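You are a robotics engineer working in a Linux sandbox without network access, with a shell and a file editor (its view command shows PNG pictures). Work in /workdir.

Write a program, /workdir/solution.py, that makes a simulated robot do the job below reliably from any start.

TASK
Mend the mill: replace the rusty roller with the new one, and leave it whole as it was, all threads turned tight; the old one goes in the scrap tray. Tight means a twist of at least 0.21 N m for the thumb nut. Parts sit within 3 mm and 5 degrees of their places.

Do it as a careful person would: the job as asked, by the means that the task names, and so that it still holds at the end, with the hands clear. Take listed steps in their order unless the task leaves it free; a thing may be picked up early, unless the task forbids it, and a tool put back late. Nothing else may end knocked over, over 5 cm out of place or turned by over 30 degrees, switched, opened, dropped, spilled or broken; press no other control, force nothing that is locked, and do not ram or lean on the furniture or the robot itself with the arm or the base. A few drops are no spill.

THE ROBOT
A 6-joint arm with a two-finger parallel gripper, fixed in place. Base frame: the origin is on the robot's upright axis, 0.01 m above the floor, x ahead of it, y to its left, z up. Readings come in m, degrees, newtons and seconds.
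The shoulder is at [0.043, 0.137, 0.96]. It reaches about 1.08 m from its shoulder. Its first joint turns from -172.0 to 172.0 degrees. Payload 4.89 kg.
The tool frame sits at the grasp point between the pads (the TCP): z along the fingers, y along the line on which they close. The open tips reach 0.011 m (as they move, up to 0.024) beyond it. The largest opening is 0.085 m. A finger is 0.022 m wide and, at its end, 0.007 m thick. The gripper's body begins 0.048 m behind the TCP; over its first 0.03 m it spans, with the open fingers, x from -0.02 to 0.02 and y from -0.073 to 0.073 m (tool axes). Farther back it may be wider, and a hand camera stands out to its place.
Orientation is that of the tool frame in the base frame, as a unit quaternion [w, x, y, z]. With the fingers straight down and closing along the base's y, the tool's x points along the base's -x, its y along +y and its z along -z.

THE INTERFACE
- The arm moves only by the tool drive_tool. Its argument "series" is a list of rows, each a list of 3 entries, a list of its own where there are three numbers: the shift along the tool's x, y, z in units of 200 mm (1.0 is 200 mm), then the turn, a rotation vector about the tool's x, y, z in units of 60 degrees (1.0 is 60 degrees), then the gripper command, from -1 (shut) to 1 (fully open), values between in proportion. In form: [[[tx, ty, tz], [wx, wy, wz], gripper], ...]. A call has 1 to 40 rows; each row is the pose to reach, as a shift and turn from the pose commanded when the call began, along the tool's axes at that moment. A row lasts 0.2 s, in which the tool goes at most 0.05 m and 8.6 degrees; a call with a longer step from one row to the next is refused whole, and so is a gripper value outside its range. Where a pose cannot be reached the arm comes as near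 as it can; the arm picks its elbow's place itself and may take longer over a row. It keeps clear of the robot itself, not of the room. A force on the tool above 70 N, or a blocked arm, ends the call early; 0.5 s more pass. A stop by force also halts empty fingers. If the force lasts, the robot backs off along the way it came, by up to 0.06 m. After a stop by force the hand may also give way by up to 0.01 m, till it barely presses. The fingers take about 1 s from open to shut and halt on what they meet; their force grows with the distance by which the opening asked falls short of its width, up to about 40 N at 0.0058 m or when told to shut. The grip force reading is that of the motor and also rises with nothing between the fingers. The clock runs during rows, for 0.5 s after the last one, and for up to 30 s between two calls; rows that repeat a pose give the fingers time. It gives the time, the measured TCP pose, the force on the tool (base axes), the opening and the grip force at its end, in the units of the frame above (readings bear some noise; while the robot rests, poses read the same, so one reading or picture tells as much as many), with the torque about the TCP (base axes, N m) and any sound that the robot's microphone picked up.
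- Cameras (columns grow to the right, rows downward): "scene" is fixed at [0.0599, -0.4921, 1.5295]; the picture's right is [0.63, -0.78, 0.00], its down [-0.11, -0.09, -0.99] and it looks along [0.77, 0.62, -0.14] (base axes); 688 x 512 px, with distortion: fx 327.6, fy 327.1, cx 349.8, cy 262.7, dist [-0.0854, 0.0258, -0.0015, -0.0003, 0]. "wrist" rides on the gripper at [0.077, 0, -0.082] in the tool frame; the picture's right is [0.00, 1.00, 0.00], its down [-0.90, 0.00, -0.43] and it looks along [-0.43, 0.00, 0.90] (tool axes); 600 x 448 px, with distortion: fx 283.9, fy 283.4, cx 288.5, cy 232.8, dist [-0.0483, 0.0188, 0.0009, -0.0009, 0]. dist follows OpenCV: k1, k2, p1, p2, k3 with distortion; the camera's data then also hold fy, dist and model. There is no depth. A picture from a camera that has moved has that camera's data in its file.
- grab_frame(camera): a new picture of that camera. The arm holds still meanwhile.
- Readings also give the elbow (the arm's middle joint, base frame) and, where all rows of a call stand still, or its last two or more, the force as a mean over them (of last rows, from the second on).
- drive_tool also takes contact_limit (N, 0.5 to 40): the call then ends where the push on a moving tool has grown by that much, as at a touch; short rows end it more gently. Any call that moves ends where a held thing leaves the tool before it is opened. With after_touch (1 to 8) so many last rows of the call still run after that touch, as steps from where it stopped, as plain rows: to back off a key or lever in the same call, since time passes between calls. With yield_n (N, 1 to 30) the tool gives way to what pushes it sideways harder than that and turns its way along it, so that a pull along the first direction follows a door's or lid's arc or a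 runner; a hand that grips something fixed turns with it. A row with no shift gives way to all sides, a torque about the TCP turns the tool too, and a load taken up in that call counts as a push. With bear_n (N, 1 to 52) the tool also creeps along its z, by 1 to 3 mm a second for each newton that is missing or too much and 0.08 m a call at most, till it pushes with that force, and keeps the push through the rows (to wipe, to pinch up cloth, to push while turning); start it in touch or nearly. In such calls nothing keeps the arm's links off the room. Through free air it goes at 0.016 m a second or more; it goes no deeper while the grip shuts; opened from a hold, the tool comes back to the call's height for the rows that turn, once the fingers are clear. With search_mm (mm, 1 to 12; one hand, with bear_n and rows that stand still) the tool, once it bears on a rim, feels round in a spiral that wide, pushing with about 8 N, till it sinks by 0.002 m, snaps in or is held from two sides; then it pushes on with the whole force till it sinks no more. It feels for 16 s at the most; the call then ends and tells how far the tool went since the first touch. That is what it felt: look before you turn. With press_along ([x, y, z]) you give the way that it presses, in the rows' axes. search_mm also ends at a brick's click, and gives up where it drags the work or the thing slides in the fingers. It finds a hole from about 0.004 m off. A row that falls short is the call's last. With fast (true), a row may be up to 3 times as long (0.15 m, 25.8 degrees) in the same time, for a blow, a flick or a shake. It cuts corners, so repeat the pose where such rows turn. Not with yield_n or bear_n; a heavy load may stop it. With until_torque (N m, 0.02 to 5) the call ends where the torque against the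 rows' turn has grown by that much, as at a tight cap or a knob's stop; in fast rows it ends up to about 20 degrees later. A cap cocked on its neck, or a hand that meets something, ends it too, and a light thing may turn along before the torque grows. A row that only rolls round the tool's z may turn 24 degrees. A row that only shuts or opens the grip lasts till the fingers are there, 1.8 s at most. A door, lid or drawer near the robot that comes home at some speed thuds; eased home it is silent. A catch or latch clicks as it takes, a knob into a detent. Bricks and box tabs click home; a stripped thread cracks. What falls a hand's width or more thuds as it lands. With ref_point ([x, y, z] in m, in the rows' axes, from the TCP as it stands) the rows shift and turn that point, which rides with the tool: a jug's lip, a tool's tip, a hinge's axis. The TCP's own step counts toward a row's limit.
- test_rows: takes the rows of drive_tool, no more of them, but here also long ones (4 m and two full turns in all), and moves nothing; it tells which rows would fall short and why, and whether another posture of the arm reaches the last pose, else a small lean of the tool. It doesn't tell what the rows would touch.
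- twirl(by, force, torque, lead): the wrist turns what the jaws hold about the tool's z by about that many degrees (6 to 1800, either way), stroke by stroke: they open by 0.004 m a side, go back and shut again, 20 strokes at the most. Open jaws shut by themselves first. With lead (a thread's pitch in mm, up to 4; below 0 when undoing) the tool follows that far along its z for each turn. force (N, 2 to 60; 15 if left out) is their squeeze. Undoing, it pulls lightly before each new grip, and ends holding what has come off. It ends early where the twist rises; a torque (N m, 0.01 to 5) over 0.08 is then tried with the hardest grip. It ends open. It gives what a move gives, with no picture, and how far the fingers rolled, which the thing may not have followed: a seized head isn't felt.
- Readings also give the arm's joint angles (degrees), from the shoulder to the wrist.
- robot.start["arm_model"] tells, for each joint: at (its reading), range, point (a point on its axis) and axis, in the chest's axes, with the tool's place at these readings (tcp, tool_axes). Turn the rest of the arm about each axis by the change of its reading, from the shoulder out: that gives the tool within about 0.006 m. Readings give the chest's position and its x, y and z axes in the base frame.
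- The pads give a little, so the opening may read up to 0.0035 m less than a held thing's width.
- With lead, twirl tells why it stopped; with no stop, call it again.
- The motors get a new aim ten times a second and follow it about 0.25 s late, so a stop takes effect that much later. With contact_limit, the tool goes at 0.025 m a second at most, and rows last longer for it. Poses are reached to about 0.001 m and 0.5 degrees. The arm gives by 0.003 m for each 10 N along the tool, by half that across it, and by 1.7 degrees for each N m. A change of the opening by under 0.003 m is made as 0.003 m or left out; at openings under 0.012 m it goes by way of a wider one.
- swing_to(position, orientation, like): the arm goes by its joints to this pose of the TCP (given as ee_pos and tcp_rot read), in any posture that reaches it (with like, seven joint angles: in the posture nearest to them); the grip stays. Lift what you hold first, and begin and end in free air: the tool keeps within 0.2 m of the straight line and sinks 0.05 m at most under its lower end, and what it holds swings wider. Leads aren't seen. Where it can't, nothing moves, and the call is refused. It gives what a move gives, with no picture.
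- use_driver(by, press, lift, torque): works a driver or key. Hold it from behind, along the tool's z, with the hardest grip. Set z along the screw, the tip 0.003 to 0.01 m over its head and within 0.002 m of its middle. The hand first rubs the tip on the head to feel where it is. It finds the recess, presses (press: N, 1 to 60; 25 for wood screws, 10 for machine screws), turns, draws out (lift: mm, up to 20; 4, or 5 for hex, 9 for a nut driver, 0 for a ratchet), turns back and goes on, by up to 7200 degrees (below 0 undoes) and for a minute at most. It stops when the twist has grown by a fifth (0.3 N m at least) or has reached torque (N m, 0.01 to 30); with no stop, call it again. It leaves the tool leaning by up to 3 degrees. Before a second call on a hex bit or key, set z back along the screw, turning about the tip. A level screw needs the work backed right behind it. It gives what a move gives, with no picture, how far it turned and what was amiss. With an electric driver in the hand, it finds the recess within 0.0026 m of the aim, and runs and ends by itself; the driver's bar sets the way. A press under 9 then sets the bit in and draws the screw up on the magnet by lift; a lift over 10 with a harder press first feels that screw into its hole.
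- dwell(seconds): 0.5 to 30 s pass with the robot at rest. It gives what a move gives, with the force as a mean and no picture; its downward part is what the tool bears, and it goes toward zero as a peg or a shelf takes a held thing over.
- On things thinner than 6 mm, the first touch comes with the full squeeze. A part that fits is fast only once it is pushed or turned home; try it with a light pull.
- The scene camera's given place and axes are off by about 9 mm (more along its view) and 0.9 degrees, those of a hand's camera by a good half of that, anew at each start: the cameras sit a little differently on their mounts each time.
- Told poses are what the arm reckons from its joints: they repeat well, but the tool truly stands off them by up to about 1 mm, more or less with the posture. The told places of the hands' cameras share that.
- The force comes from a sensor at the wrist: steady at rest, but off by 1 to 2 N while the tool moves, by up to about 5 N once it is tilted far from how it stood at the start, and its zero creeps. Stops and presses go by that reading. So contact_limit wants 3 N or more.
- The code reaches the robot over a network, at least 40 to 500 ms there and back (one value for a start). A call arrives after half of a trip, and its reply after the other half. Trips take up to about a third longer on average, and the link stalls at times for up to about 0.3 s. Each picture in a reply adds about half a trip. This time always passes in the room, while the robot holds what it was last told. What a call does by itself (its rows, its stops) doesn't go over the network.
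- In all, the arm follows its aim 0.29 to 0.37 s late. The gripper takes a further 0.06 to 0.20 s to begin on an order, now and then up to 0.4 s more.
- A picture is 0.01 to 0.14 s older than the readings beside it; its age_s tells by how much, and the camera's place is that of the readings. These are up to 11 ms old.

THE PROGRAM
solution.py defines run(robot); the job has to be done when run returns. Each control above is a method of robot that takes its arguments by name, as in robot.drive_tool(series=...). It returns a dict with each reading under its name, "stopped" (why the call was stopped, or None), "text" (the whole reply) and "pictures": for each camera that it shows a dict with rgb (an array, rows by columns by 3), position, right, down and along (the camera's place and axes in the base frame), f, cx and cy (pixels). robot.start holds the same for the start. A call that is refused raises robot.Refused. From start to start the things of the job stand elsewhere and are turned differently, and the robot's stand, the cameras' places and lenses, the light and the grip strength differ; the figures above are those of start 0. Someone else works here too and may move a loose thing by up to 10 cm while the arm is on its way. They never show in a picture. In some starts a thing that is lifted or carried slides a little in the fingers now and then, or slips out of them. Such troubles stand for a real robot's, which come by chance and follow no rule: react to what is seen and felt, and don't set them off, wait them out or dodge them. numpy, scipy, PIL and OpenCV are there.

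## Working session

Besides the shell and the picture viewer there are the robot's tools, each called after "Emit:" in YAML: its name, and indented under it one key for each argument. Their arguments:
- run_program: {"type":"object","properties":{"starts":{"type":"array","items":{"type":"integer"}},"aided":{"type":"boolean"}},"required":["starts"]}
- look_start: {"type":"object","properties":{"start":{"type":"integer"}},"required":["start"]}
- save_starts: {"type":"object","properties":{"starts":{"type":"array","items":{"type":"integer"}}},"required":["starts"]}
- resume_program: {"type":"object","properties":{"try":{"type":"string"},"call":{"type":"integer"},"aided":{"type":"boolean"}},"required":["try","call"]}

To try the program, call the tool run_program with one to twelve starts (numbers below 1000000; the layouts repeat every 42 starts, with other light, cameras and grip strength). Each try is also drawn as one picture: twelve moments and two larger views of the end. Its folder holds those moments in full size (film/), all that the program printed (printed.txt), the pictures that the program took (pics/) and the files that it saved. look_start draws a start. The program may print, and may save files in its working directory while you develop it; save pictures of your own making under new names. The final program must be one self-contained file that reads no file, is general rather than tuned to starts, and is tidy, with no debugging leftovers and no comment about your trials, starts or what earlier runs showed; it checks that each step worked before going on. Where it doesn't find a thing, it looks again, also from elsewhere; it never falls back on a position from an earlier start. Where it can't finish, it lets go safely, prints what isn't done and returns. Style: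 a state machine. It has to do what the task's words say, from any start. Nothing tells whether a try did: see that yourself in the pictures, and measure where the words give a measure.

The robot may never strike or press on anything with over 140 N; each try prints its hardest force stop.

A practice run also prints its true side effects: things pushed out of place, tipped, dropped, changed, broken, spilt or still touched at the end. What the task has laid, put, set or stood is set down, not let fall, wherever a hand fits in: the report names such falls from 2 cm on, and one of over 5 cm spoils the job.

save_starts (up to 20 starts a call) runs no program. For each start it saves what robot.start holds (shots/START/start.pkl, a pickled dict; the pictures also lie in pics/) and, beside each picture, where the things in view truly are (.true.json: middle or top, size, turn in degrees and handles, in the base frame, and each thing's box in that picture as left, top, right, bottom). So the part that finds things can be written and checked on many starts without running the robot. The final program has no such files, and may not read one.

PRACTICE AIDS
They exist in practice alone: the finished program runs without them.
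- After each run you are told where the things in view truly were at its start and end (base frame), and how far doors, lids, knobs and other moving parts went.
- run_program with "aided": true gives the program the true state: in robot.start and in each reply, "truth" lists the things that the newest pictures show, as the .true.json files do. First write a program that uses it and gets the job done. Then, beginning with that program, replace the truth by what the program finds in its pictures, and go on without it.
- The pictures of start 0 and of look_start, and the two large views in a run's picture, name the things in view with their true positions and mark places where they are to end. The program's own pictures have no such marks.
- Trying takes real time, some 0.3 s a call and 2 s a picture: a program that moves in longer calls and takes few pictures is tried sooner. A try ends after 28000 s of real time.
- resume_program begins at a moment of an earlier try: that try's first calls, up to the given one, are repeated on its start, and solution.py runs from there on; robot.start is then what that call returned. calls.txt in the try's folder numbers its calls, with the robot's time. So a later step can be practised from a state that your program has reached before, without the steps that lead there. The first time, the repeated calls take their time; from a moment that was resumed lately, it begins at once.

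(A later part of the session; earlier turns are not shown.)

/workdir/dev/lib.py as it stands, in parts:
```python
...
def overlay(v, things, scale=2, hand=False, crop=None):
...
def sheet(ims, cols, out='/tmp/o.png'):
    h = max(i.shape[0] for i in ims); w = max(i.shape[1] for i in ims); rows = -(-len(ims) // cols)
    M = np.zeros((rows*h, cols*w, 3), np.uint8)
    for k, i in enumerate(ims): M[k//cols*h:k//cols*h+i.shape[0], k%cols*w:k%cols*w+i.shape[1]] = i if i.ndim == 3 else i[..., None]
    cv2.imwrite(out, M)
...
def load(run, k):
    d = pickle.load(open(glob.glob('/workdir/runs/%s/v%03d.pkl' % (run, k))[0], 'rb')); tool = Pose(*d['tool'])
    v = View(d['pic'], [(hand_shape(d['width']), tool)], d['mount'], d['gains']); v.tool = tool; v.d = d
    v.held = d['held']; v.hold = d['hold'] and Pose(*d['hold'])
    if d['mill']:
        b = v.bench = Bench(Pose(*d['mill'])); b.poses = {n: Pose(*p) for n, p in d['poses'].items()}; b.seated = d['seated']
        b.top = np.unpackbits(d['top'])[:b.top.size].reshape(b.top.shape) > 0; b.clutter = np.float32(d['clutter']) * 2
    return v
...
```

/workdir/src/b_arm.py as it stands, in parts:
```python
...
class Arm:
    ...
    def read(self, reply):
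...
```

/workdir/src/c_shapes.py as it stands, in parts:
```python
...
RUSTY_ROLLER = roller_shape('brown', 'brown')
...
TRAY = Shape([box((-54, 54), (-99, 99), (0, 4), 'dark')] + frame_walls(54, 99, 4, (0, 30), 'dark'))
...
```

```bash
cd /workdir && cat src/e_bench.py
```

```text
# ---------------------------------------------------------------- what stands where

CELL = 5.0
CHART_X, CHART_Y = (-600, 700), (-450, 450)
CLEAR_LIKENESS = {NEW_ROLLER: 0.45, DRIVE_ROLLER: 0.45, RUSTY_ROLLER: 0.35, TRAY: 0.8, STAND: 1.0,
                  BRIDGE: 1.0, CRANK: 0.72, NUT: 0.7}
FOUND, SURE = 0.6, 0.9              # merits: shares of the likeness of a clear sight


def disc(diameter):
    cells = int(diameter / CELL) // 2 * 2 + 1
    return cv2.getStructuringElement(cv2.MORPH_ELLIPSE, (cells, cells))


def opened(mask, diameter):
    return cv2.morphologyEx(mask.astype(np.uint8), cv2.MORPH_OPEN, disc(diameter)) > 0


def depth_inside(mask):
    return cv2.distanceTransform(mask.astype(np.uint8), cv2.DIST_L2, 5) * CELL


class Bench:
    """The poses of the known things, and a chart of the table top and of the clutter on it."""

    def __init__(self, mill):
        self.mill, self.floor = mill, mill.p[2] + TABLE
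        self.poses = {name: mill @ seat for name, seat in SEATS.items()}
        self.seated, self.lost, self.phantoms = set(SEATS), {'new roller'}, []
        self.grid = ground_grid(mill, CHART_X, CHART_Y, TABLE, CELL)
        self.top = np.ones(self.grid.shape[:2], bool)
        self.clutter = self.inland = np.zeros(self.top.shape, np.float32)

    def things(self, *skip):
        return [(SHAPES[name], pose) for name, pose in self.poses.items() if name not in skip]

    def seat(self, name):
        return self.mill @ SEATS['rusty roller' if name == 'new roller' else name]

    def loose(self):
        return [name for name in self.poses if name not in self.seated | self.lost]

    def disprove(self, name):
        """Notes that a thing isn't where it seemed to be."""
        self.lost.add(name)
        self.phantoms.append((SHAPES[name], self.poses[name]))

    def mounted(self, name):
        """True if a part of the mill stands in line with its seat, be it home or not."""
        if name in ('stand', 'tray'):
            return False
        error = self.seat(name).inv() @ self.poses[name]
        return norm(error.p[:2]) < 8 and error.p[2] > -4 and error.tilt < 20

    def height_of(self, name):
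        """How far over the table a thing's lowest point is."""
        return self.poses[name](SHAPES[name].corners)[:, 2].min() - self.floor

    def place_of(self, name):
        """The spot on the table under a thing's middle."""
        return vec(*self.poses[name](SHAPES[name].middle)[:2], self.floor)

    def skyline(self):
        """The height that clears every loose thing, wherever someone may have put it."""
        names = [name for name in self.loose() if self.height_of(name) < 40]
        tops = [self.poses[name](SHAPES[name].corners)[:, 2].max() for name in names]
        tops += [self.floor + min(2 * SHAPES[name].radius, 140) for name in self.lost]
        return max(tops, default=self.floor + 30) + 12

    def cells(self, points):
        return (self.mill.inv()(points)[..., :2] - (CHART_X[0], CHART_Y[0])) / CELL

    def from_edge(self, points):
        """How far inside the table's edge the points lie."""
        return sample(self.inland, self.cells(points))

    def colour_gains(self, views):
        """The white balance that gives the table round the mill its colour in neutral light."""
        ring = ground_grid(self.mill, (-280, 280), (-160, 100), TABLE, 15).reshape(-1, 3)
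        colours = [sample(view.image, view.project(ring[view.shows(ring, self.things())])) for view in views]
        return TABLE_COLOUR / np.median(np.vstack(colours), 0)

    def votes(self, views, height, *skip):
        """For each cell at this height, how many views see table through it, and how many something unknown."""
        points = self.grid + Z * height
        bare = taken = 0.0
        for view in views:
            eye_height = view.eye.p[2] - self.floor
            behind = view.eye.p + (points - view.eye.p) * eye_height / (eye_height - height)
            shown = view.shows(behind.reshape(-1, 3), self.things(*skip)).reshape(self.top.shape).astype(np.uint8)
            if height:
                shown &= sample(np.uint8(self.top), self.cells(behind))
            shown = cv2.erode(shown, disc(25))
            table = sample(view.masks['table'], view.project(points))
            bare, taken = bare + shown * table, taken + shown * (1 - table)
        return bare, taken

    def chart(self, views, least):
        """Charts the table top.  Unknown things at least so wide count as clutter that rises steeply to the back."""
        bare, taken = self.votes(views, 0)
        _, labels, stats, _ = cv2.connectedComponentsWithStats(opened(bare > taken, 25).astype(np.uint8))
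        table = np.zeros(labels.shape, np.uint8)
        cv2.fillConvexPoly(table, cv2.convexHull(cv2.findNonZero(np.uint8(labels == 1 + stats[1:, 4].argmax()))), 1)
        blocked = opened((taken >= bare) & (self.free_radius(np.ones_like(table)) > 30), least)
        self.top, self.inland = (table > 0) & ~blocked, depth_inside(table)
        behind_edge = np.maximum.accumulate(self.inland > 15)
        rise = np.zeros(blocked.shape, np.float32)
        for row in range(1, len(blocked)):
            rise[row] = (rise[row - 1] + 3 * CELL) * (blocked[row] & behind_edge[row])
        self.clutter = cv2.dilate(np.minimum(rise, 300), disc(35))

    def free_radius(self, area, *skip):
        """For each cell, the distance to the nearest known thing or to the area's edge."""
        free = area.astype(np.uint8)
        for shape, pose in self.things(*skip):
            cv2.fillConvexPoly(free, cv2.convexHull(np.round(self.cells(pose(shape.corners))).astype(np.int32)), 0)
        return depth_inside(free)

    def strangers(self, views, height, least, *skip):
        """Places over which something unknown and at least so wide shows at this height, the stoutest first."""
        bare, taken = self.votes(views, height, *skip)
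        odd = (taken > 2.5 * bare + 0.5 + (height > 50)) & (depth_inside(self.top) > 10)
        stout = cv2.GaussianBlur(depth_inside(odd), (0, 0), 1)
        places = []
        while stout.max() > least / 2 and len(places) < 16:
            row, column = np.unravel_index(stout.argmax(), stout.shape)
            places.append(self.grid[row, column])
            cv2.circle(stout, (int(column), int(row)), int(40 / CELL), 0, -1)
        return places

    def landings(self, name, near):
        """Spots on the table and on other things where a part may lie that has fallen near this place."""
        spots = [self.poses[other](spot) for other in self.poses if other != name for spot in LEDGES.get(other, ())]
        return ([spot for spot in spots if norm((spot - near)[:2]) < 250]
                + [near + (x, y, 0) for x in (-64, 0, 64) for y in (-64, 0, 64)])

    def rounds(self, near, shoulder):
        """The place itself, twice, then spots in widening circles on the part of the table that is in reach."""
        spots = [near + rot(Z * angle)[:, 0] * radius for radius, step in ((250, 60), (500, 36))
                 for angle in range(0, 360, step)]
        return [near, near] + [spot for spot in spots
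                               if sample(np.uint8(self.top), self.cells(spot)) and norm(spot - shoulder) < 1100]

    def find(self, name, views, hints=()):
        """The best fit of a resting thing, near the hints or else where something unknown shows: pose and merit."""
        shape, covers = SHAPES[name], self.things(name)
        shifts = ground_grid(Pose(), (-32, 33), (-32, 33), 0, 4).reshape(-1, 3)
        best, places = (None, 0.0), {}
        for turn, yaws, play in RESTS[shape]:
            height = 98 if 'roller' in name and turn[2, 2] > 0.9 else 10
            if height not in places:
                places[height] = [(place, self.best_views(views, place, covers))
                                  for place in hints or self.strangers(views, height, 6, name)]
            guesses = []
            for (place, near), yaw in product(places[height], yaws):
                pose = resting(shape, rot(Z * yaw) @ turn, place)
                scores = likeness(near[:3], shape, pose, covers, shifts, blur=2.0)
                guesses.append((scores.max(), pose.shifted(shifts[scores.argmax()]), near))
            guesses.sort(key=lambda guess: -guess[0])
            for _, pose, near in [guess for guess in guesses[:40] if self.can_rest(name, guess[1], 8)][:4]:
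                best = self.better(best, name, near, pose, play)
            if best[1] > SURE and 'roller' in name:
                break
        if shape is BRIDGE and hints and best[1] < SURE:
            for pose in spot_bridge(views, vec(*np.mean(hints, 0)[:2], self.floor)):
                best = self.better(best, name, views, pose, 8.0)
        return best

    def better(self, best, name, views, guess, play):
        """The better of the best pose and merit so far and those that the guess leads to."""
        pose = self.settle(name, views, self.settle(name, views, guess, play), play)
        merit = self.merit(name, views, pose)
        return (pose, merit) if merit > best[1] + 0.01 * play and self.can_rest(name, pose, max(5, play)) else best

    def can_rest(self, name, pose, slack):
        """True if a thing at this pose doesn't float, cut into another or stand where its twin does."""
        shape = SHAPES[name]
        room = self.clearance([(shape, pose)], (name,), clutter=False)
        twins = [place(shape.middle) for other, place in self.things(name) + self.phantoms if other is shape]
        return (room > -slack and min(room, pose(shape.corners)[:, 2].min() - self.floor) < slack
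                and all(norm(twin - pose(shape.middle)) > 12 for twin in twins))

    def merit(self, name, views, pose):
        """The share of a clear sight's likeness.  An upturned nut and a roller standing on the table show faintly."""
        shape = SHAPES[name]
        faint = shape is NUT and pose.tilt > 135 or shape is NEW_ROLLER and pose.tilt < 5 and pose.p[2] < self.floor + 9
        clear = CLEAR_LIKENESS[shape] * (0.85 if faint else 1.0)
        return float(likeness(views, shape, pose, self.things(name), blur=1.0)[0]) / clear

    def settle(self, name, views, pose, play):
        """Fits a resting thing; a lying roller is tried at several turns of its teeth."""
        shape = SHAPES[name]
        if abs(wrap(pose.tilt, 180)) < 4:
            pose = pose.turned(rotvec(aligning(pose.axis, Z * pose.axis[2])), pose(shape.middle))
        height = pose(shape.corners)[:, 2].min() - self.floor
        if height < 3:
            pose = pose.raised(-height)
        rolls = 'roller' in name and pose.tilt > 20
        freedom = [5, 5, play / 2 + (height > 3) / 2, play, play, 8]
        fits = [fit(views, shape, pose.spun(spin), freedom, self.things(name))
                for spin in ((0, 10, -10) if rolls else (0,))]
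        return max(fits, key=lambda found: found[1])[0]

    @staticmethod
    def best_views(views, place, covers):
        probes = place + vec(*[(x, y, z) for x in (-30, 0, 30) for y in (-30, 0, 30) for z in (10, 60)])
        return sorted(views, key=lambda view: norm(view.eye.p - place) - 600 * view.shows(probes, covers).mean())[:4]

    def handiness(self, spots, shoulder):
        """How much spots on the table are worth for being far from its edge and in easy reach."""
        reach = np.linalg.norm((spots - shoulder)[..., :2], axis=-1)
        return 0.25 * np.minimum(self.from_edge(spots), 280) - 0.4 * np.maximum(reach - 830, 0)

    def parking(self, name, turns, shoulder):
        """Poses for putting a part aside, the best first: on free table top, far from its edge, near the seat."""
        shape, free = SHAPES[name], self.free_radius(self.top, name)
        spots, options = self.grid[::4, ::4].reshape(-1, 3), []
        handy = self.handiness(spots, shoulder) - 0.3 * np.linalg.norm((spots - self.seat(name).p)[:, :2], axis=1)
        for rank, turn in enumerate(turns):
            pose = resting(shape, turn, np.zeros(3))
            margin = sample(free, self.cells(spots[:, None] + pose(np.vstack([shape.cloud[::9], shape.corners[::3]]))))
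            merit = np.minimum(margin.min(1), 50) + handy - 0.5 * rank
            options += [(merit[k], pose.shifted(spots[k])) for k in np.flatnonzero(margin.min(1) > 20)]
        poses = [pose for _, pose in sorted(options, key=lambda option: -option[0])]
        return poses[:100] + poses[100:3000:11]

    def distance(self, points, skip, cap):
        """The least distance from the points to the table, the clutter and the known things."""
        least = (points[:, 2] - self.floor - sample(self.clutter, self.cells(points))).min()
        return min([least] + [shape.distance(pose.inv()(points), cap).min() for shape, pose in self.things(*skip)])

    def clearance(self, bodies, skip=(), cap=30.0, clutter=True):
        """The least distance from the bodies to the clutter and to the known things, up to the cap."""
        least = cap
        for shape, pose in bodies:
            cloud = pose(shape.cloud)
            heights = sample(self.clutter, self.cells(cloud))
            if clutter and heights.any():
                least = min(least, (cloud[:, 2] - self.floor - heights)[heights > 0].min())
            for other, place in self.things(*skip):
                if norm(pose(shape.middle) - place(other.middle)) < shape.radius + other.radius + cap:
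                    least = min(least, gap(shape, pose, other, place, cap))
        return float(least)


def gap(shape, pose, other, place, cap=30.0):
    """The distance between two shapes, up to the cap."""
    between = place.inv() @ pose
    least = other.distance(between(shape.cloud), cap).min()
    return least if least >= cap else min(least, shape.distance(between.inv()(other.cloud), cap).min())
```

```bash
cd /workdir && sed -n 259,277p src/f_worker.py; cat dev/trace.py | head -70; cat runs/038_start224/printed.txt | tail; cat runs/038_start225/printed.txt | tail
```

```text
    def search(self, name, views=()):
        """Looks for a thing round its last place, then farther and farther off; what may be it is viewed closely."""
        bench, shape, last = self.bench, SHAPES[name], self.bench.place_of(name)
        bench.lost.add(name)
        for place in bench.rounds(last, self.arm.kin.origin):
            views = [*views[-4:], *self.two_views(name, place, views[-2:], 320)]
            pose, merit = bench.find(name, views)
            if merit < SURE and place is last:
                landed = bench.find(name, views, bench.landings(name, last))
                pose, merit = landed if landed[1] > merit else (pose, merit)
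            if merit > 0.6 * FOUND:
                views += self.two_views(name, pose(shape.middle), views[-2:])
                pose, merit = bench.find(name, views, [vec(*pose(shape.middle)[:2], pose(shape.corners)[:, 2].min())])
            if merit > (FOUND if place is last else 0.85 * FOUND):
                bench.poses[name] = pose
                bench.lost.remove(name)
                return
        raise Trouble('the %s is not to be seen' % name)


# ======== development tracing (not part of the final program)
import pickle, time, functools, traceback
np.set_printoptions(suppress=True, linewidth=200, precision=1)
T = dict(job=None, calls=0, pics=0, clock=0, depth=0); LOGF = open('log.txt', 'w')
def L(*a):
    print('%4d %4.0fs p%-3d' % (T['calls'], T['clock'], T['pics']), ' ' * T['depth'], *a, file=LOGF, flush=True)
def ms(p):
    b = T['job'] and T['job'].bench; q = b.mill.inv() @ p if b else p
    return '%s y%.1f t%.1f' % (q.p, q.yaw, min(q.tilt, 180 - q.tilt) if q.tilt > 110 else q.tilt)
def fmt(v):
    if isinstance(v, Pose): return ms(v)
    if isinstance(v, Grip): return 'grip(h%.0f l%.0f o%d)' % (bearing(-v.pose.R[:, 0]), -np.degrees(np.arcsin(v.pose.R[2, 0])), v.opening)
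    if isinstance(v, (float, np.floating)): return '%.2f' % v
    if isinstance(v, tuple): return '(' + ' '.join(fmt(x) for x in v) + ')'
    if isinstance(v, list): return '[%d]' % len(v)
    if isinstance(v, (str, int, bool, np.bool_, type(None))) or (isinstance(v, np.ndarray) and v.size < 9): return str(v)
    return '.'
def trace(cls, name, head=False, extra=None):
    f = getattr(cls, name) if cls else globals()[name]
    @functools.wraps(f)
    def g(*a, **k):
        t = time.process_time(); args = ' '.join(fmt(x) for x in a[1:])
        if head: L('>', name, args); T['depth'] += 1
        try: r = f(*a, **k)
        except Exception as e:
            L('!', name, repr(e)); raise
        finally:
            if head: T['depth'] -= 1
        t = time.process_time() - t
        if not head or r is not None: L(name, '' if head else args, '->', fmt(r), extra(a[0]) if extra else '', '(%.0fs cpu)' % t if t > 2 else '')
        return r
    setattr(cls, name, g) if cls else globals().__setitem__(name, g)
def armstate(a): return '@%s F%s w%.1f %s' % (ms(a.pose), a.force, a.width, ' '.join(l[:70] for l in a.text.split('\n') if l.startswith(('stopped', 'sound', 'out of'))))
for n in ('insert', 'recover'):
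    if hasattr(Job, n): trace(Worker if hasattr(Worker, n) else Job, n, True)
for n in ('unmoved', 'all_as_known', 'choose'): trace(Worker, n)
for n in ('sits', 'spots_for', 'scrapped'):
    if hasattr(Job, n): trace(Job, n)
_tw = Arm.twirl
def tw_(self, *a, **k):
    n = T['calls']; r = _tw(self, *a, **k); L('twirl', a, T['calls'] - n, armstate(self)); return r
Arm.twirl = tw_
_feel = Arm.feel
def feel_(self, goal, *a, **k):
    r = _feel(self, goal, *a, **k)
    if r: L('touch', ms(self.pose), 'short %.1f' % norm(self.pose.p - goal.p), 'F', self.force)
    return r
Arm.feel = feel_
def staged(name, f):
    def g(job):
        L('==', name)
        try: return f(job)
        except Exception as e: L('!!', repr(e)); raise
    return g
for n in STATES: STATES[n] = (staged(n, STATES[n][0]),) + STATES[n][1:]
trace(Bench, 'find'); trace(None, 'calibrate'); trace(None, 'spot_mill')
_merit = Bench.merit
def merit_(self, name, views, pose):
    r = _merit(self, name, views, pose); who = traceback.extract_stack(limit=3)
    if not any(w.name in ('find', 'sight_hold') for w in who): L('merit', name, len(views), ms(pose), '%.2f' % r)
    return r
Bench.merit = merit_
_sight = Worker.sight_hold
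def sight_(self, hold, play):
    r = _sight(self, hold, play); pt = hold.inv()(Z * 12)
    L('sight', self.held, play, 'shift', r[0](pt) - hold(pt), 'turn', rotvec(r[0].R @ hold.R.T), 'merit %.2f w%.1f' % (r[1], self.arm.width)); return r
Worker.sight_hold = sight_
_see = Worker.see
Trouble in "draw the rusty roller": it slipped out of the fingers
Trouble in "put on the crank": it slipped out of the fingers
Trouble in "put on the crank": there is no place to look from
Trouble in "put on the crank": the hand has no room at the crank
Trouble in "put on the crank": the hand has no room at the crank
Not done: put on the crank; check the tray; withdraw
Trouble in "scrap the rusty roller": the rusty roller does not lie in the tray
Trouble in "scrap the rusty roller": it slipped out of the fingers
Trouble in "scrap the rusty roller": the rusty roller is not to be seen
Trouble in "scrap the rusty roller": the fingers did not shut on the rusty roller
Not done: scrap the rusty roller; gather the parts; fit the new roller; put on the bridge; tighten the left nut; tighten the right nut; seat the bushes; put on the crank; check the tray; withdraw
```

```bash
cd /workdir && W=140 ./lg '038_start225' | awk '/== scrap the rusty/{f=1} f' | head -110
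```

```text
199 p29 == scrap the rusty roller
206 p31 merit tray 2 [412.6 -10.7 -135.3] y-151.2 t0.0 0.84
212 p33 merit rusty roller 2 [223.7 -30.7 -128.4] y40.5 t0.0 1.44
212 p33 scrapped -> False 
212 p33 choose rusty roller [223.7 -30.7 -128.4] y40.5 t0.0 . . -> grip(h90 l55 o60) 
218 p35 merit rusty roller 2 [223.8 -30.6 -128.4] y40.6 t0.0 1.37
218 p35 choose rusty roller [223.8 -30.6 -128.4] y40.6 t0.0 . . -> grip(h90 l55 o60) 
222 p36 all_as_known . [717.3 411.6 798.9] -> True 
224 p37 merit rusty roller 1 [223.4 -29.4 -128.4] y41.0 t0.0 1.60
224 p37 unmoved rusty roller . -> True 
233 p38 sight rusty roller False shift [-0.3 0.2 -0.1] turn [0. 0.3 0.2] merit 1.10 w40.8
234 p38 route rusty roller [224 -31 -103] [224 -31 -103] [224 -31 -79] [380 49 -32] [380 49 -62] [380 49 -62]
238 p39 merit tray 1 [411.5 -11. -135.3] y-151.2 t0.0 0.80
238 p39 unmoved tray . -> True 
238 p39 all_as_known . [874.8 314.7 760.] -> True 
240 p40 sight rusty roller True shift [-0.9 -0.3 -1.2] turn [-0. 3.7 0.2] merit 1.05 w40.8
247 p40 touch [408.3 -2. -95.5] y119.2 t26.7 short 10.0 F [-1.7 -0.5 -6.2]
258 p42 merit tray 2 [412.2 -10.8 -135.3] y-151.3 t0.0 0.80
264 p44 merit rusty roller 2 [374.4 46.2 -106.] y-145.6 t87.4 0.13
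270 p46 find rusty roller [4] -> ([-572.7 142. -73.5] y-139.3 t66.9 0.56) (9s cpu)
270 p46 find rusty roller [4] [17] -> ([396.3 60.9 -112.7] y-21.7 t85.0 1.15) (10s cpu)
276 p48 find rusty roller [6] [1] -> ([395.3 59.7 -111.5] y-136.2 t86.8 0.78) (12s cpu)
276 p48 scrapped -> False (33s cpu)
276 p48 !! Trouble('the rusty roller does not lie in the tray')
276 p48 > recover .
276 p48 == scrap the rusty roller
281 p50 merit tray 2 [413.7 -11.4 -135.3] y-151.1 t0.0 0.89
287 p52 merit rusty roller 2 [396.3 60.8 -111.9] y-137.1 t85.7 1.22
287 p52 scrapped -> False 
287 p52 choose rusty roller [396.3 60.8 -111.9] y-137.1 t85.7 . -> grip(h54 l80 o60) 
293 p54 merit rusty roller 2 [396.6 60.6 -112.9] y-135.8 t84.8 1.09
293 p54 choose rusty roller [396.6 60.6 -112.9] y-135.8 t84.8 . . -> grip(h54 l65 o52) 
297 p55 all_as_known . [893.1 320.4 772.] -> True 
299 p56 merit rusty roller 1 [396.9 60.8 -113.1] y-135.8 t84.8 1.27
299 p56 unmoved rusty roller . -> True 
306 p57 sight rusty roller False shift [-0. 0.3 -0.2] turn [0. 0. 0.6] merit 1.11 w40.8
307 p57 !! Slipped('it slipped out of the fingers')
307 p57 > recover .
316 p59 merit rusty roller 2 [405.3 67.8 -114.8] y-130.9 t83.5 0.19
322 p61 find rusty roller [2] -> (None 0.00) 
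322 p61 find rusty roller [2] [17] -> ([249. -96. -78.5] y-91.2 t96.5 0.43) (23s cpu)
328 p63 find rusty roller [4] [1] -> ([166.7 -17.7 -95.1] y70.0 t87.2 0.22) (14s cpu)
334 p65 find rusty roller [6] -> (None 0.00) 
334 p65 find rusty roller [6] [17] -> ([466.7 13.9 -109.6] y140.3 t83.6 0.32) (39s cpu)
339 p67 find rusty roller [6] -> (None 0.00) 
344 p69 find rusty roller [6] -> ([-214.7 -12.6 -112.] y-61.5 t76.6 0.33) (9s cpu)
349 p71 find rusty roller [6] -> ([-226.7 -17.9 -114.3] y-18.4 t78.0 0.38) (8s cpu)
356 p73 find rusty roller [8] [1] -> ([-209.4 20. -99.4] y72.8 t90.2 0.09) (10s cpu)
362 p75 find rusty roller [6] -> ([579.6 -48.3 -122.8] y-159.9 t80.2 0.26) (7s cpu)
362 p75 ! recover Trouble('the rusty roller is not to be seen')
362 p75 > recover .
362 p75 == scrap the rusty roller
368 p77 merit tray 2 [417.4 -8.9 -135.3] y-153.2 t0.0 0.46
375 p79 find tray [4] -> ([423.4 -6.7 -135.3] y-150.4 t0.0 0.83) (6s cpu)
375 p79 find tray [4] [11] -> ([423.4 -6.7 -135.3] y-150.4 t0.0 0.83) (6s cpu)
381 p81 find tray [6] [1] -> ([422.2 -5.2 -135.3] y-150.4 t0.0 0.86) 
392 p85 find rusty roller [4] -> ([-17.8 116.9 -127.] y-42.1 t51.9 0.18) (6s cpu)
392 p85 find rusty roller [4] [17] -> ([413.8 74. -112.8] y-19.4 t85.0 1.12) (9s cpu)
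398 p87 find rusty roller [6] [1] -> ([414.3 74.7 -113.8] y-21.1 t84.5 1.10) (3s cpu)
398 p87 scrapped -> False (32s cpu)
398 p87 choose rusty roller [414.3 74.7 -113.8] y-21.1 t84.5 . -> grip(h-5 l55 o60) 
403 p89 merit rusty roller 2 [414. 74.1 -112.] y-12.8 t85.8 1.05
403 p89 choose rusty roller [414. 74.1 -112.] y-12.8 t85.8 . . -> grip(h-5 l55 o60) 
407 p90 all_as_known . [916.6 320. 767.4] -> True 
409 p91 merit rusty roller 1 [412.8 74.1 -114.9] y-12.6 t85.8 1.14
409 p91 unmoved rusty roller . -> True 
417 p91 !! Trouble('the fingers did not shut on the rusty roller')
417 p91 > recover .
424 p91 end cpu 214 mem 259
```

```bash
cd /workdir && cat dev/lib.py; ls runs/038_start225 | head -20; ls runs/038_start225/pics | head -5; grep -n "TRAY\|LEDGES" src/c_shapes.py src/d_vision.py
```

```text
import pickle, glob, json, sys, time
exec(''.join(open(f).read() for f in sorted(glob.glob('/workdir/src/[a-z]_*.py'))))
np.set_printoptions(suppress=True, linewidth=200, precision=2)
def load_views(path):
    return [View(p, [(hand_shape(w), Pose(tp, tR))], np.zeros(7)) for p, tp, tR, w in pickle.load(open(path, 'rb'))]
MILL1 = Pose([80.7,723.0,877.5], rot(Z*2.62)); MOUNT1 = np.array([0.2,-4.2,-6.9,0.23,0.03,0.59,0])
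def load_shot(path, width=85):
    p = pickle.load(open(path, 'rb'))
    v = View(p, [(hand_shape(p.get('width', width)), Pose(np.array(p['tool'][0])*1000, p['tool'][1]))], MOUNT1); v.truth = p.get('truth'); return v
def overlay(v, things, scale=2, hand=False, crop=None):
    im = cv2.resize(v.picture['rgb'][:, :, ::-1].copy(), None, fx=scale, fy=scale, interpolation=cv2.INTER_CUBIC)
    for k, (s, p) in enumerate(things):
        e = v.edges_of(s, p); e = e[v.shows(p(e[:, :3]), [t for j, t in enumerate(things) if j != k])]
        for x, y in (v.project(p(e[:, :3])) + 0.5) * scale - 0.5: cv2.circle(im, (int(round(x*8)), int(round(y*8))), 6, (0, 255, 0), -1, cv2.LINE_AA, 3)
    if hand:
        for x, y in (v.project(v.riders[0][1](v.riders[0][0].edges[:, :3])) + 0.5) * scale - 0.5: cv2.circle(im, (int(round(x*8)), int(round(y*8))), 6, (255, 0, 255), -1, cv2.LINE_AA, 3)
    if crop is not None:
        c = v.project(np.array(crop[0])[None])[0] * scale; r = int(crop[1] * scale)
        im = cv2.getRectSubPix(im, (2*r, 2*r), (float(c[0]), float(c[1])))
    return im
def sheet(ims, cols, out='/tmp/o.png'):
    h = max(i.shape[0] for i in ims); w = max(i.shape[1] for i in ims); rows = -(-len(ims) // cols)
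    M = np.zeros((rows*h, cols*w, 3), np.uint8)
    for k, i in enumerate(ims): M[k//cols*h:k//cols*h+i.shape[0], k%cols*w:k%cols*w+i.shape[1]] = i if i.ndim == 3 else i[..., None]
    cv2.imwrite(out, M)
def truth_of(start):
    out = []
    for f in glob.glob('/workdir/shots/%d/pics/*.true.json' % start):
        j = json.load(open(f)); out += j if isinstance(j, list) else j.get('things', j)
    return out
import os
def survey(start, run='017'):
    vs = load_views('/workdir/runs/%s_start%d/views.pkl' % (run, start))[-9:]
    c = '/workdir/runs/%s_start%d/cal.pkl' % (run, start)
    if not os.path.exists(c):
        m, mill = spot_mill(vs[:2]); mill = max((mill, mill.spun(180)), key=lambda q: q.R[:, 1] @ q.p)
        mill, mount, ok = calibrate(vs, mill, np.zeros(7), 30); pickle.dump((mill.p, mill.R, mount), open(c, 'wb'))
    p, R, mount = pickle.load(open(c, 'rb'))
    for v in vs: v.remount(mount)
    return vs, Pose(p, R)
STARTS = (10,24,26,40,41,4,8,35,27)
def load(run, k):
    d = pickle.load(open(glob.glob('/workdir/runs/%s/v%03d.pkl' % (run, k))[0], 'rb')); tool = Pose(*d['tool'])
    v = View(d['pic'], [(hand_shape(d['width']), tool)], d['mount'], d['gains']); v.tool = tool; v.d = d
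    v.held = d['held']; v.hold = d['hold'] and Pose(*d['hold'])
    if d['mill']:
        b = v.bench = Bench(Pose(*d['mill'])); b.poses = {n: Pose(*p) for n, p in d['poses'].items()}; b.seated = d['seated']
        b.top = np.unpackbits(d['top'])[:b.top.size].reshape(b.top.shape) > 0; b.clutter = np.float32(d['clutter']) * 2
    return v
class FakeRobot:
    def __init__(s, start): s.start = pickle.load(open('/workdir/shots/%d/start.pkl' % start, 'rb'))
def job_at(run, k):
    v = load(run, k); j = Job(FakeRobot(1)); j.bench = v.bench; j.arm.pose = j.arm.aim = v.tool; j.arm.width = v.d['width']; j.held, j.hold, j.mount, j.gains = v.held, v.hold, v.d['mount'], v.d['gains']; return j, v
calls.txt
film
film.png
log.txt
pics
printed.txt
solution.py
v001.pkl
v002.pkl
v003.pkl
v004.pkl
v005.pkl
v006.pkl
v007.pkl
v008.pkl
v009.pkl
v010.pkl
v011.pkl
v012.pkl
v013.pkl
000_scene.json
000_scene.png
000_wrist.json
000_wrist.png
004_wrist.json
src/c_shapes.py:160:TRAY = Shape([box((-54, 54), (-99, 99), (0, 4), 'dark')] + frame_walls(54, 99, 4, (0, 30), 'dark'))
src/c_shapes.py:166:          'stand': STAND, 'tray': TRAY}
src/c_shapes.py:181:         STAND: [(rot(Y * 0), range(0, 90, 10), 0.0)], TRAY: [(rot(Y * 0), range(0, 180, 6), 0.0)]}
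src/c_shapes.py:183:LEDGES = {'frame': [(x, y, -107.5) for x in (-81, -27, 27, 81) for y in (-28, 28)],
```

```bash
cd /workdir && cat src/c_shapes.py
```

```text
# ---------------------------------------------------------------- models of the things

class Piece:
    """A convex prism, with samples along its edges and over its faces."""

    def __init__(self, outline, low, high, colour, smooth=False, place=Pose(), taper=1.0):
        outline = np.array(outline, float)
        count = len(outline)
        foot = place(np.c_[outline, np.full(count, low)])
        head = place(np.c_[outline * taper, np.full(count, high)])
        sides = unit(np.cross(np.roll(foot, -1, 0) - foot, head - foot))
        self.colour = colour
        self.corners = np.vstack([foot, head])
        self.normals = np.vstack([sides, -place.axis, place.axis])
        self.offsets = (self.normals * np.vstack([foot, foot[0], head[0]])).sum(1)
        edges, skin = [], []
        for i in range(count):
            j = (i + 1) % count
            for a, b, other, soft in ((foot[i], foot[j], -place.axis, 0), (head[i], head[j], place.axis, 0),
                                      (foot[i], head[i], sides[i - 1], smooth)):
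                edges += [np.r_[p, unit(b - a), sides[i], other, soft] for p in self.spread(a, b, 2.5)]
            for a, b in zip(self.spread(foot[i], foot[j], 7.0), self.spread(head[i], head[j], 7.0 * taper)):
                skin += [np.r_[p, sides[i]] for p in self.spread(a, b, 7.0)]
        low_corner, high_corner = outline.min(0), outline.max(0)
        for z, normal in ((low, -place.axis), (high, place.axis)):
            grid = place([(x, y, z) for x in self.spread(low_corner[0], high_corner[0], 5.0)
                          for y in self.spread(low_corner[1], high_corner[1], 5.0)])
            skin += [np.r_[p, normal] for p in grid if (self.normals @ p - self.offsets).max() < 0.01]
        self.edges, self.skin = np.array(edges), np.array(skin)

    @staticmethod
    def spread(a, b, spacing):
        count = max(1, int(round(norm(b - a) / spacing)))
        return [a + (b - a) * (k + 0.5) / count for k in range(count)]


def box(xs, ys, zs, colour, place=Pose()):
    return Piece([(xs[0], ys[0]), (xs[1], ys[0]), (xs[1], ys[1]), (xs[0], ys[1])], *zs, colour, place=place)


def rod(diameter, low, high, colour, at=(0, 0), taper=1.0):
    count = 24 if diameter > 20 else 16
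    angles = np.arange(count) * 2 * np.pi / count
    outline = np.c_[np.cos(angles), np.sin(angles)] * diameter / (1 + np.cos(np.pi / count))
    return Piece(outline, low, high, colour, True, Pose([*at, 0]), taper)


def hole(diameter, z, at=(0, 0)):
    """Edge samples round the mouth of a bore in a top face."""
    spokes = [rot(Z * a)[:, 0] for a in np.arange(0, 360, 15)]
    return np.array([np.r_[vec(*at, z) + s * diameter / 2, np.cross(Z, s), Z, Z, 0] for s in spokes])


class Shape:
    """A rigid thing made of convex pieces."""

    def __init__(self, pieces, holes=()):
        self.pieces = pieces
        self.normals = np.vstack([p.normals for p in pieces]).astype(np.float32)
        self.offsets = np.concatenate([p.offsets for p in pieces]).astype(np.float32)
        self.firsts = np.cumsum([0] + [len(p.offsets) for p in pieces[:-1]])
        self.corners = np.vstack([p.corners for p in pieces])
        self.low, self.high = self.corners.min(0), self.corners.max(0)
        self.middle = (self.low + self.high) / 2
        self.radius = np.linalg.norm(self.corners - self.middle, axis=1).max()
        edges = np.vstack([p.edges for p in pieces] + list(holes))
        self.edges = edges[self.distance(edges[:, :3]) > -0.2]
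        skin = np.vstack([p.skin for p in pieces])
        outside = self.distance(skin[:, :3] + 0.3 * skin[:, 3:]) > 0
        self.skin = skin[outside]
        self.colours = np.concatenate([[p.colour] * len(p.skin) for p in pieces])[outside]
        cloud = np.vstack([self.corners, self.edges[:, :3], self.skin[:, :3]])
        self.cloud = cloud[np.unique(np.round(cloud / 6), axis=0, return_index=True)[1]]

    def distance(self, points, cap=40.0):
        """A lower bound of each point's distance from the shape; negative inside."""
        result = np.full(len(points), cap)
        near = (np.maximum(self.low - points, points - self.high).max(1) < cap)
        if near.any():
            heights = points[near].astype(np.float32) @ self.normals.T - self.offsets
            result[near] = np.minimum(np.maximum.reduceat(heights, self.firsts, 1).min(1), cap)
        return result

    def hides(self, eye, points):
        """Which points the shape covers as seen from the eye."""
        hidden = np.zeros(len(points), bool)
        near = np.linalg.norm(np.cross(unit(points - eye), self.middle - eye), axis=1) < self.radius
        if near.any():
            heights = points[near].astype(np.float32) @ self.normals.T - (self.offsets - np.float32(0.25))
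            rates = (eye - points[near]).astype(np.float32) @ self.normals.T
            cuts = -heights / np.where(rates == 0, np.float32(1e-6), rates)
            enter = np.maximum.reduceat(np.where(rates < 0, cuts, 0), self.firsts, 1)
            leave = np.minimum.reduceat(np.where(rates >= 0, cuts, 1), self.firsts, 1)
            hidden[near] = (np.maximum(enter, 0) < np.minimum(leave, 1)).any(1)
        return hidden


BENCH_RANGE = (775.0, 975.0)        # base heights between which the bridge is searched for
TABLE = -135.3                      # heights and places in the mill frame
SOCKET_FOOT = -120.3
DRIVE_AT, SOUND_AT, RUSTY_AT = (0.0, 17.0), (-34.0, -17.0), (34.0, -17.0)
STUDS = {'left nut': (-88.0, 0.0), 'right nut': (88.0, 0.0)}
PITCH = 1.25
TOOTH = 30.0


def roller_shape(colour, flanks, square=False):
    """A roller along z, from the end of its lower pin."""
    tooth = [(18.5, -2.2), (27.0, -0.6), (27.0, 0.6), (18.5, 2.2)]
    teeth = [Piece(tooth, 88, 101.5, flanks, place=Pose().spun(a)) for a in np.arange(0, 360, TOOTH)]
    end = [box((-4.1, 4.1), (-4.1, 4.1), (136, 157.5), colour)] if square else []
    return Shape([rod(12, 0, 13, colour), rod(40.5, 13, 87, flanks), rod(39, 87, 103, colour),
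                  rod(24, 103, 111, colour), rod(12, 111, 136, colour)] + teeth + end)


def frame_walls(x, y, thick, zs, colour):
    return [box((-x, x), (-y, thick - y), zs, colour), box((-x, x), (y - thick, y), zs, colour),
            box((-x, thick - x), (-y, y), zs, colour), box((x - thick, x), (-y, y), zs, colour)]


def tip_reach(opening):
    """How far the finger tips stand beyond the TCP."""
    return float(np.sqrt(57.2 ** 2 - (opening / 2 - 5) ** 2) - 33.1)


HANDS = {}


def hand_shape(opening):
    """The gripper in the tool frame."""
    opening = round(opening)
    if opening not in HANDS:
        half, tip = opening / 2, tip_reach(opening)
        pieces = [box((-20, 20), (-45, 45), (-78, -48), 'dark'), rod(80, -150, -78, 'dark')]
        link = [(12, -50), (45, -70), (half + 31, tip - 78), (half + 22, tip - 40), (half + 3, tip - 40)]
        finger = [(half, tip - 40), (half + 12, tip - 40), (half + 7.5, tip), (half, tip)]
        for side in (0, 180):
            place = Pose(R=rot(Z * side) @ np.array([Y, Z, X]).T)
            pieces += [Piece(finger, -11, 11, 'dark', place=place),
                       Piece(cv2.convexHull(np.float32(link))[:, 0], -17, 17, 'dark', place=place)]
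        HANDS[opening] = Shape(pieces)
    return HANDS[opening]


AXLES = (DRIVE_AT, SOUND_AT, RUSTY_AT)
NEW_ROLLER, DRIVE_ROLLER = roller_shape('bright', 'mirror'), roller_shape('bright', 'mirror', square=True)
RUSTY_ROLLER = roller_shape('brown', 'brown')
FRAME = Shape([box((-110, 110), (-60, 60), (TABLE, -107.5), 'red'), box((-138, 138), (-13, 13), (TABLE, -129), 'red'),
               box((-13, 13), (-84, -60), (-110, -107.5), 'steel')] + frame_walls(110, 60, 4, (-108, -101), 'red')
              + [rod(22, -108, -6, 'red', at) for at in STUDS.values()]
              + [rod(8, -6, 21, 'steel', at) for at in STUDS.values()], [hole(14.7, -107.5, at) for at in AXLES])
BRIDGE = Shape([box((-105, 105), (-29, 29), (-6, 6), 'yellow')] + [rod(25.2, 6, 16, 'brown', at) for at in AXLES],
               [hole(10.5, 6, at) for at in STUDS.values()] + [hole(14.5, 16, at) for at in AXLES])
NUT = Shape([rod(29.4, -2, 7, 'dark'), rod(18, -7, -2, 'dark')])
CRANK = Shape([box((-12, 12), (-12, 12), (0, 23), 'steel'), box((-12, 89.5), (-12, 12), (23, 29), 'steel'),
               rod(20.8, 29, 68, 'brown', (77, 0), 1.3), rod(27, 68, 78, 'brown', (77, 0), 0.69)])
STAND = Shape([box((-32, 32), (-32, 32), (0, 20), 'brown')], [hole(15.5, 20)])
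TRAY = Shape([box((-54, 54), (-99, 99), (0, 4), 'dark')] + frame_walls(54, 99, 4, (0, 30), 'dark'))
CAMERA_BODY = Shape([box((55, 99), (-22, 22), (-115, -72), 'dark')])
CAMERA_AT, CAMERA_ALONG = vec(77, 0, -82), unit([-0.43, 0, 0.9])

SHAPES = {'frame': FRAME, 'bridge': BRIDGE, 'drive roller': DRIVE_ROLLER, 'sound roller': NEW_ROLLER,
          'rusty roller': RUSTY_ROLLER, 'new roller': NEW_ROLLER, 'crank': CRANK, 'left nut': NUT, 'right nut': NUT,
          'stand': STAND, 'tray': TRAY}
SEATS = {'frame': Pose(), 'bridge': Pose(), 'drive roller': Pose([*DRIVE_AT, SOCKET_FOOT]).spun(15),
         'sound roller': Pose([*SOUND_AT, SOCKET_FOOT]), 'rusty roller': Pose([*RUSTY_AT, SOCKET_FOOT]),
         'crank': Pose([*DRIVE_AT, 16.9], rot(Z * -75) @ rot(Y * 2.6)),
         **{name: Pose([*at, 13]) for name, at in STUDS.items()}}

# How each shape may rest: the turn from upright, the yaws to try, and how far it may tilt from there.
ROUND = range(0, 360, 15)
ROLLER_RESTS = [(rot(Y * 0), (0, 10, 20), 0.0)] + [(rot(Y * tilt), ROUND, 5.0) for tilt in (85.5, 70, 55, 102, 15)]
RESTS = {NEW_ROLLER: ROLLER_RESTS, RUSTY_ROLLER: ROLLER_RESTS, DRIVE_ROLLER: ROLLER_RESTS,
         NUT: [(rot(Y * 0), (0,), 0.0), (rot(Y * 90), ROUND, 2.0), (rot(Y * 180), (0,), 0.0)],
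         CRANK: [(rot(turn), ROUND, 1.0) for turn in (Y * 16, X * 90, X * -90, Y * 151)]
         + [(rot(Y * pitch) @ rot(X * side), ROUND, 8.0) for pitch in (20, -20) for side in (90, -90)],
         BRIDGE: [(rot(turn), range(0, 360, 6), 0.0) for turn in (Y * 0, Y * 180, X * 90, X * -90)]
         + [(rot(Y * tilt), ROUND, 0.0) for tilt in (90, -90)],
         STAND: [(rot(Y * 0), range(0, 90, 10), 0.0)], TRAY: [(rot(Y * 0), range(0, 180, 6), 0.0)]}
# Spots on top of other things where a fallen part may come to lie.
LEDGES = {'frame': [(x, y, -107.5) for x in (-81, -27, 27, 81) for y in (-28, 28)],
          'bridge': [(x, 0, 6) for x in (-65, 0, 65)], 'stand': [(0, 0, 20), (0, 0, 7)],
          'tray': [(x, y, 4) for x in (-20, 20) for y in (-60, 0, 60)]}


def resting(shape, turn, place):
    """The pose with the given axes, its middle over the place and its lowest point at the place's height."""
    middle = turn @ shape.middle
    return Pose(place - vec(middle[0], middle[1], (shape.corners @ turn[2]).min()), turn)
```

```bash
cd /workdir && cat > /tmp/a.py <<'E'
exec(open('dev/lib.py').read())
ims=[]
for k in (39,40,43,52,58,59):
    v=load('038_start225',k)
    th=[(TRAY,v.bench.poses['tray'])]
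    if v.held: th.append((RUSTY_ROLLER,v.tool@v.hold))
    ims.append(overlay(v,th,1))
sheet(ims,3)
E
python3 /tmp/a.py; sed -n 238,256p runs/038_start225/calls.txt | cut -c1-260; cat src/b_arm.py | sed -n 55,170p
```

```text
238 872.2 s grab_frame
239 873.7 s drive_tool
240 874.2 s grab_frame
241 876.3 s drive_tool
242 877.5 s drive_tool
243 878.8 s drive_tool
244 880.0 s drive_tool
245 881.3 s drive_tool
246 882.7 s drive_tool
247 887.1 s drive_tool
248 888.5 s drive_tool
249 890.6 s drive_tool
250 892.8 s drive_tool
251 895.3 s drive_tool
252 897.9 s drive_tool
253 906.0 s drive_tool
254 907.8 s drive_tool
255 908.2 s grab_frame
256 909.8 s drive_tool
        self.kin = Kinematics(robot.start)
        self.read(robot.start)
        self.aim = self.pose
        self.opening = min(self.width, 85.0)
        self.held_width = 0.0

    def read(self, reply):
        w, x, y, z = reply['tcp_rot']
        self.pose = Pose(np.array(reply['ee_pos']) * 1000, Rotation.from_quat([x, y, z, w]).as_matrix())
        self.force = np.array(reply.get('mean force', reply['contact_force']), float)
        self.width = reply['gripper_width'] * 1000
        self.text = reply['text']
        self.stopped = reply['stopped'] or ''
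        self.fell_short = 'out of reach' in self.text

    def drive(self, poses, **options):
        """Runs the poses as rows; true if they ran to their end."""
        for first in range(0, len(poses), 40):
            part = poses[first:first + 40]
            steps = [self.aim.inv() @ pose for pose in part]
            rows = [[(s.p / 200).tolist(), (rotvec(s.R) / 60).tolist(), self.opening / 42.5 - 1] for s in steps]
            self.read(self.robot.drive_tool(series=rows, **options))
            ended = bool(self.stopped or self.fell_short)
            self.aim = self.pose if ended else part[-1]
            if self.held_width and ('left the tool' in self.stopped or self.width < 0.6 * self.held_width):
                raise Slipped('it slipped out of the fingers')
            if ended:
                return False
        return True

    def path(self, start, goal, step, turn):
        """Poses along the straight line, with the wrist rolling the way that its range allows.

        A turn that is mostly about the vertical is made about the vertical, so that what is held stays upright.
        """
        ends = [self.kin.solve(pose) for pose in (start, goal)]
        roll, swing = (ends[1][joint] - ends[0][joint] if all(ends) else 0.0 for joint in ('roll', 'swing'))
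        quaternion = Rotation.from_matrix(goal.R @ start.R.T).as_quat()
        spin = Z * (swing - roll + wrap(2 * np.degrees(np.arctan2(*quaternion[2:])) - swing + roll))
        if norm(rotvec(goal.R @ (rot(spin) @ start.R).T)) > 20:
            spin = start.axis * roll
        lean = rotvec(goal.R @ (rot(spin) @ start.R).T)
        whole = max(norm(lean + rot(lean * t) @ spin) for t in (0, 0.5, 1))
        count = max(1, int(np.ceil(max(norm(goal.p - start.p) / step, whole / turn))))
        shares = np.arange(1, count + 1) / count
        if step > 10 and count > 1:
            shares = np.r_[0.3 / count, shares[:-1], 1 - 0.3 / count, 1]
        return [Pose(start.p + t * (goal.p - start.p), rot(lean * t) @ rot(spin * t) @ start.R) for t in shares]

    def go(self, goal, step=30.0, within=2.0):
        """A move through free air, trimmed until the tool reads `within` so many mm of the goal."""
        borne = norm(self.force)
        for attempt in range(5):
            if not self.drive(self.path(self.aim, goal, step, 8.0)):
                raise Bumped('a move was ' + self.stopped) if self.stopped else Trouble('a move is out of reach')
            if norm(self.force) > max(25.0, borne + 5):
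                raise Bumped('the hand has met something')
            error = self.pose.inv() @ goal
            if norm(error.p) <= within and norm(rotvec(error.R)) <= max(within * 0.6, 0.25):
                return
            if attempt < 4:
                self.aim = self.aim.towards(self.pose, 1.0 if norm(error.p) > 2 else 0.6)

    def feel(self, goal, limit=5.0, step=2.0):
        """A guarded move; true if it met something."""
        rows = self.path(self.aim, goal, step, 2.0)
        done = self.drive(rows + rows[-1:], contact_limit=limit)
        if self.fell_short:
            raise Trouble('a guarded move is out of reach')
        return not done

    def bear(self, poses, force, **options):
        """Runs the poses while bearing straight down."""
        self.drive(poses, bear_n=force, press_along=(-self.aim.R[2]).tolist(), **options)
        self.aim = self.pose

    def press(self, force, wiggle=0.0, **options):
        """Bears down on the spot, circling by `wiggle`; gives how far the tool sank."""
        start = self.aim
        self.bear([start.shifted(wiggle * rot(Z * a)[:, 0]) for a in range(0, 720, 60)] + [start] * 4, force, **options)
        return start.p[2] - self.pose.p[2]

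    def weigh(self):
        """The upward force on the resting tool."""
        self.drive([self.aim] * 2)
        return self.force[2]

    def ease(self, force):
        """Rises till no more than this upward force is left."""
        for _ in range(4):
            excess = self.weigh() - force
            if excess < 1.0:
                break
            self.drive([self.aim.raised(min(0.3 * excess, 8.0))])
        self.aim = self.pose

    def jaws(self, opening):
        self.opening, self.held_width = float(np.clip(opening, 0, 85)), 0.0
        self.drive([self.aim] * 3)

    def twirl(self, way, **options):
        """Turns a thumb nut on (way 1) or off (way -1) till the robot stops by itself, and gives the reason."""
        self.held_width = 0.0
        for _ in range(6):
            self.read(self.robot.twirl(by=1800 * way, force=25, lead=PITCH * way, **options))
            if 'stopped' in self.text:
                break
        self.aim, self.opening = self.pose, 0.0 if 'still held' in self.text else self.width
        return self.text

    def picture(self):
        return self.robot.grab_frame(camera='wrist')['pictures']['wrist']
```

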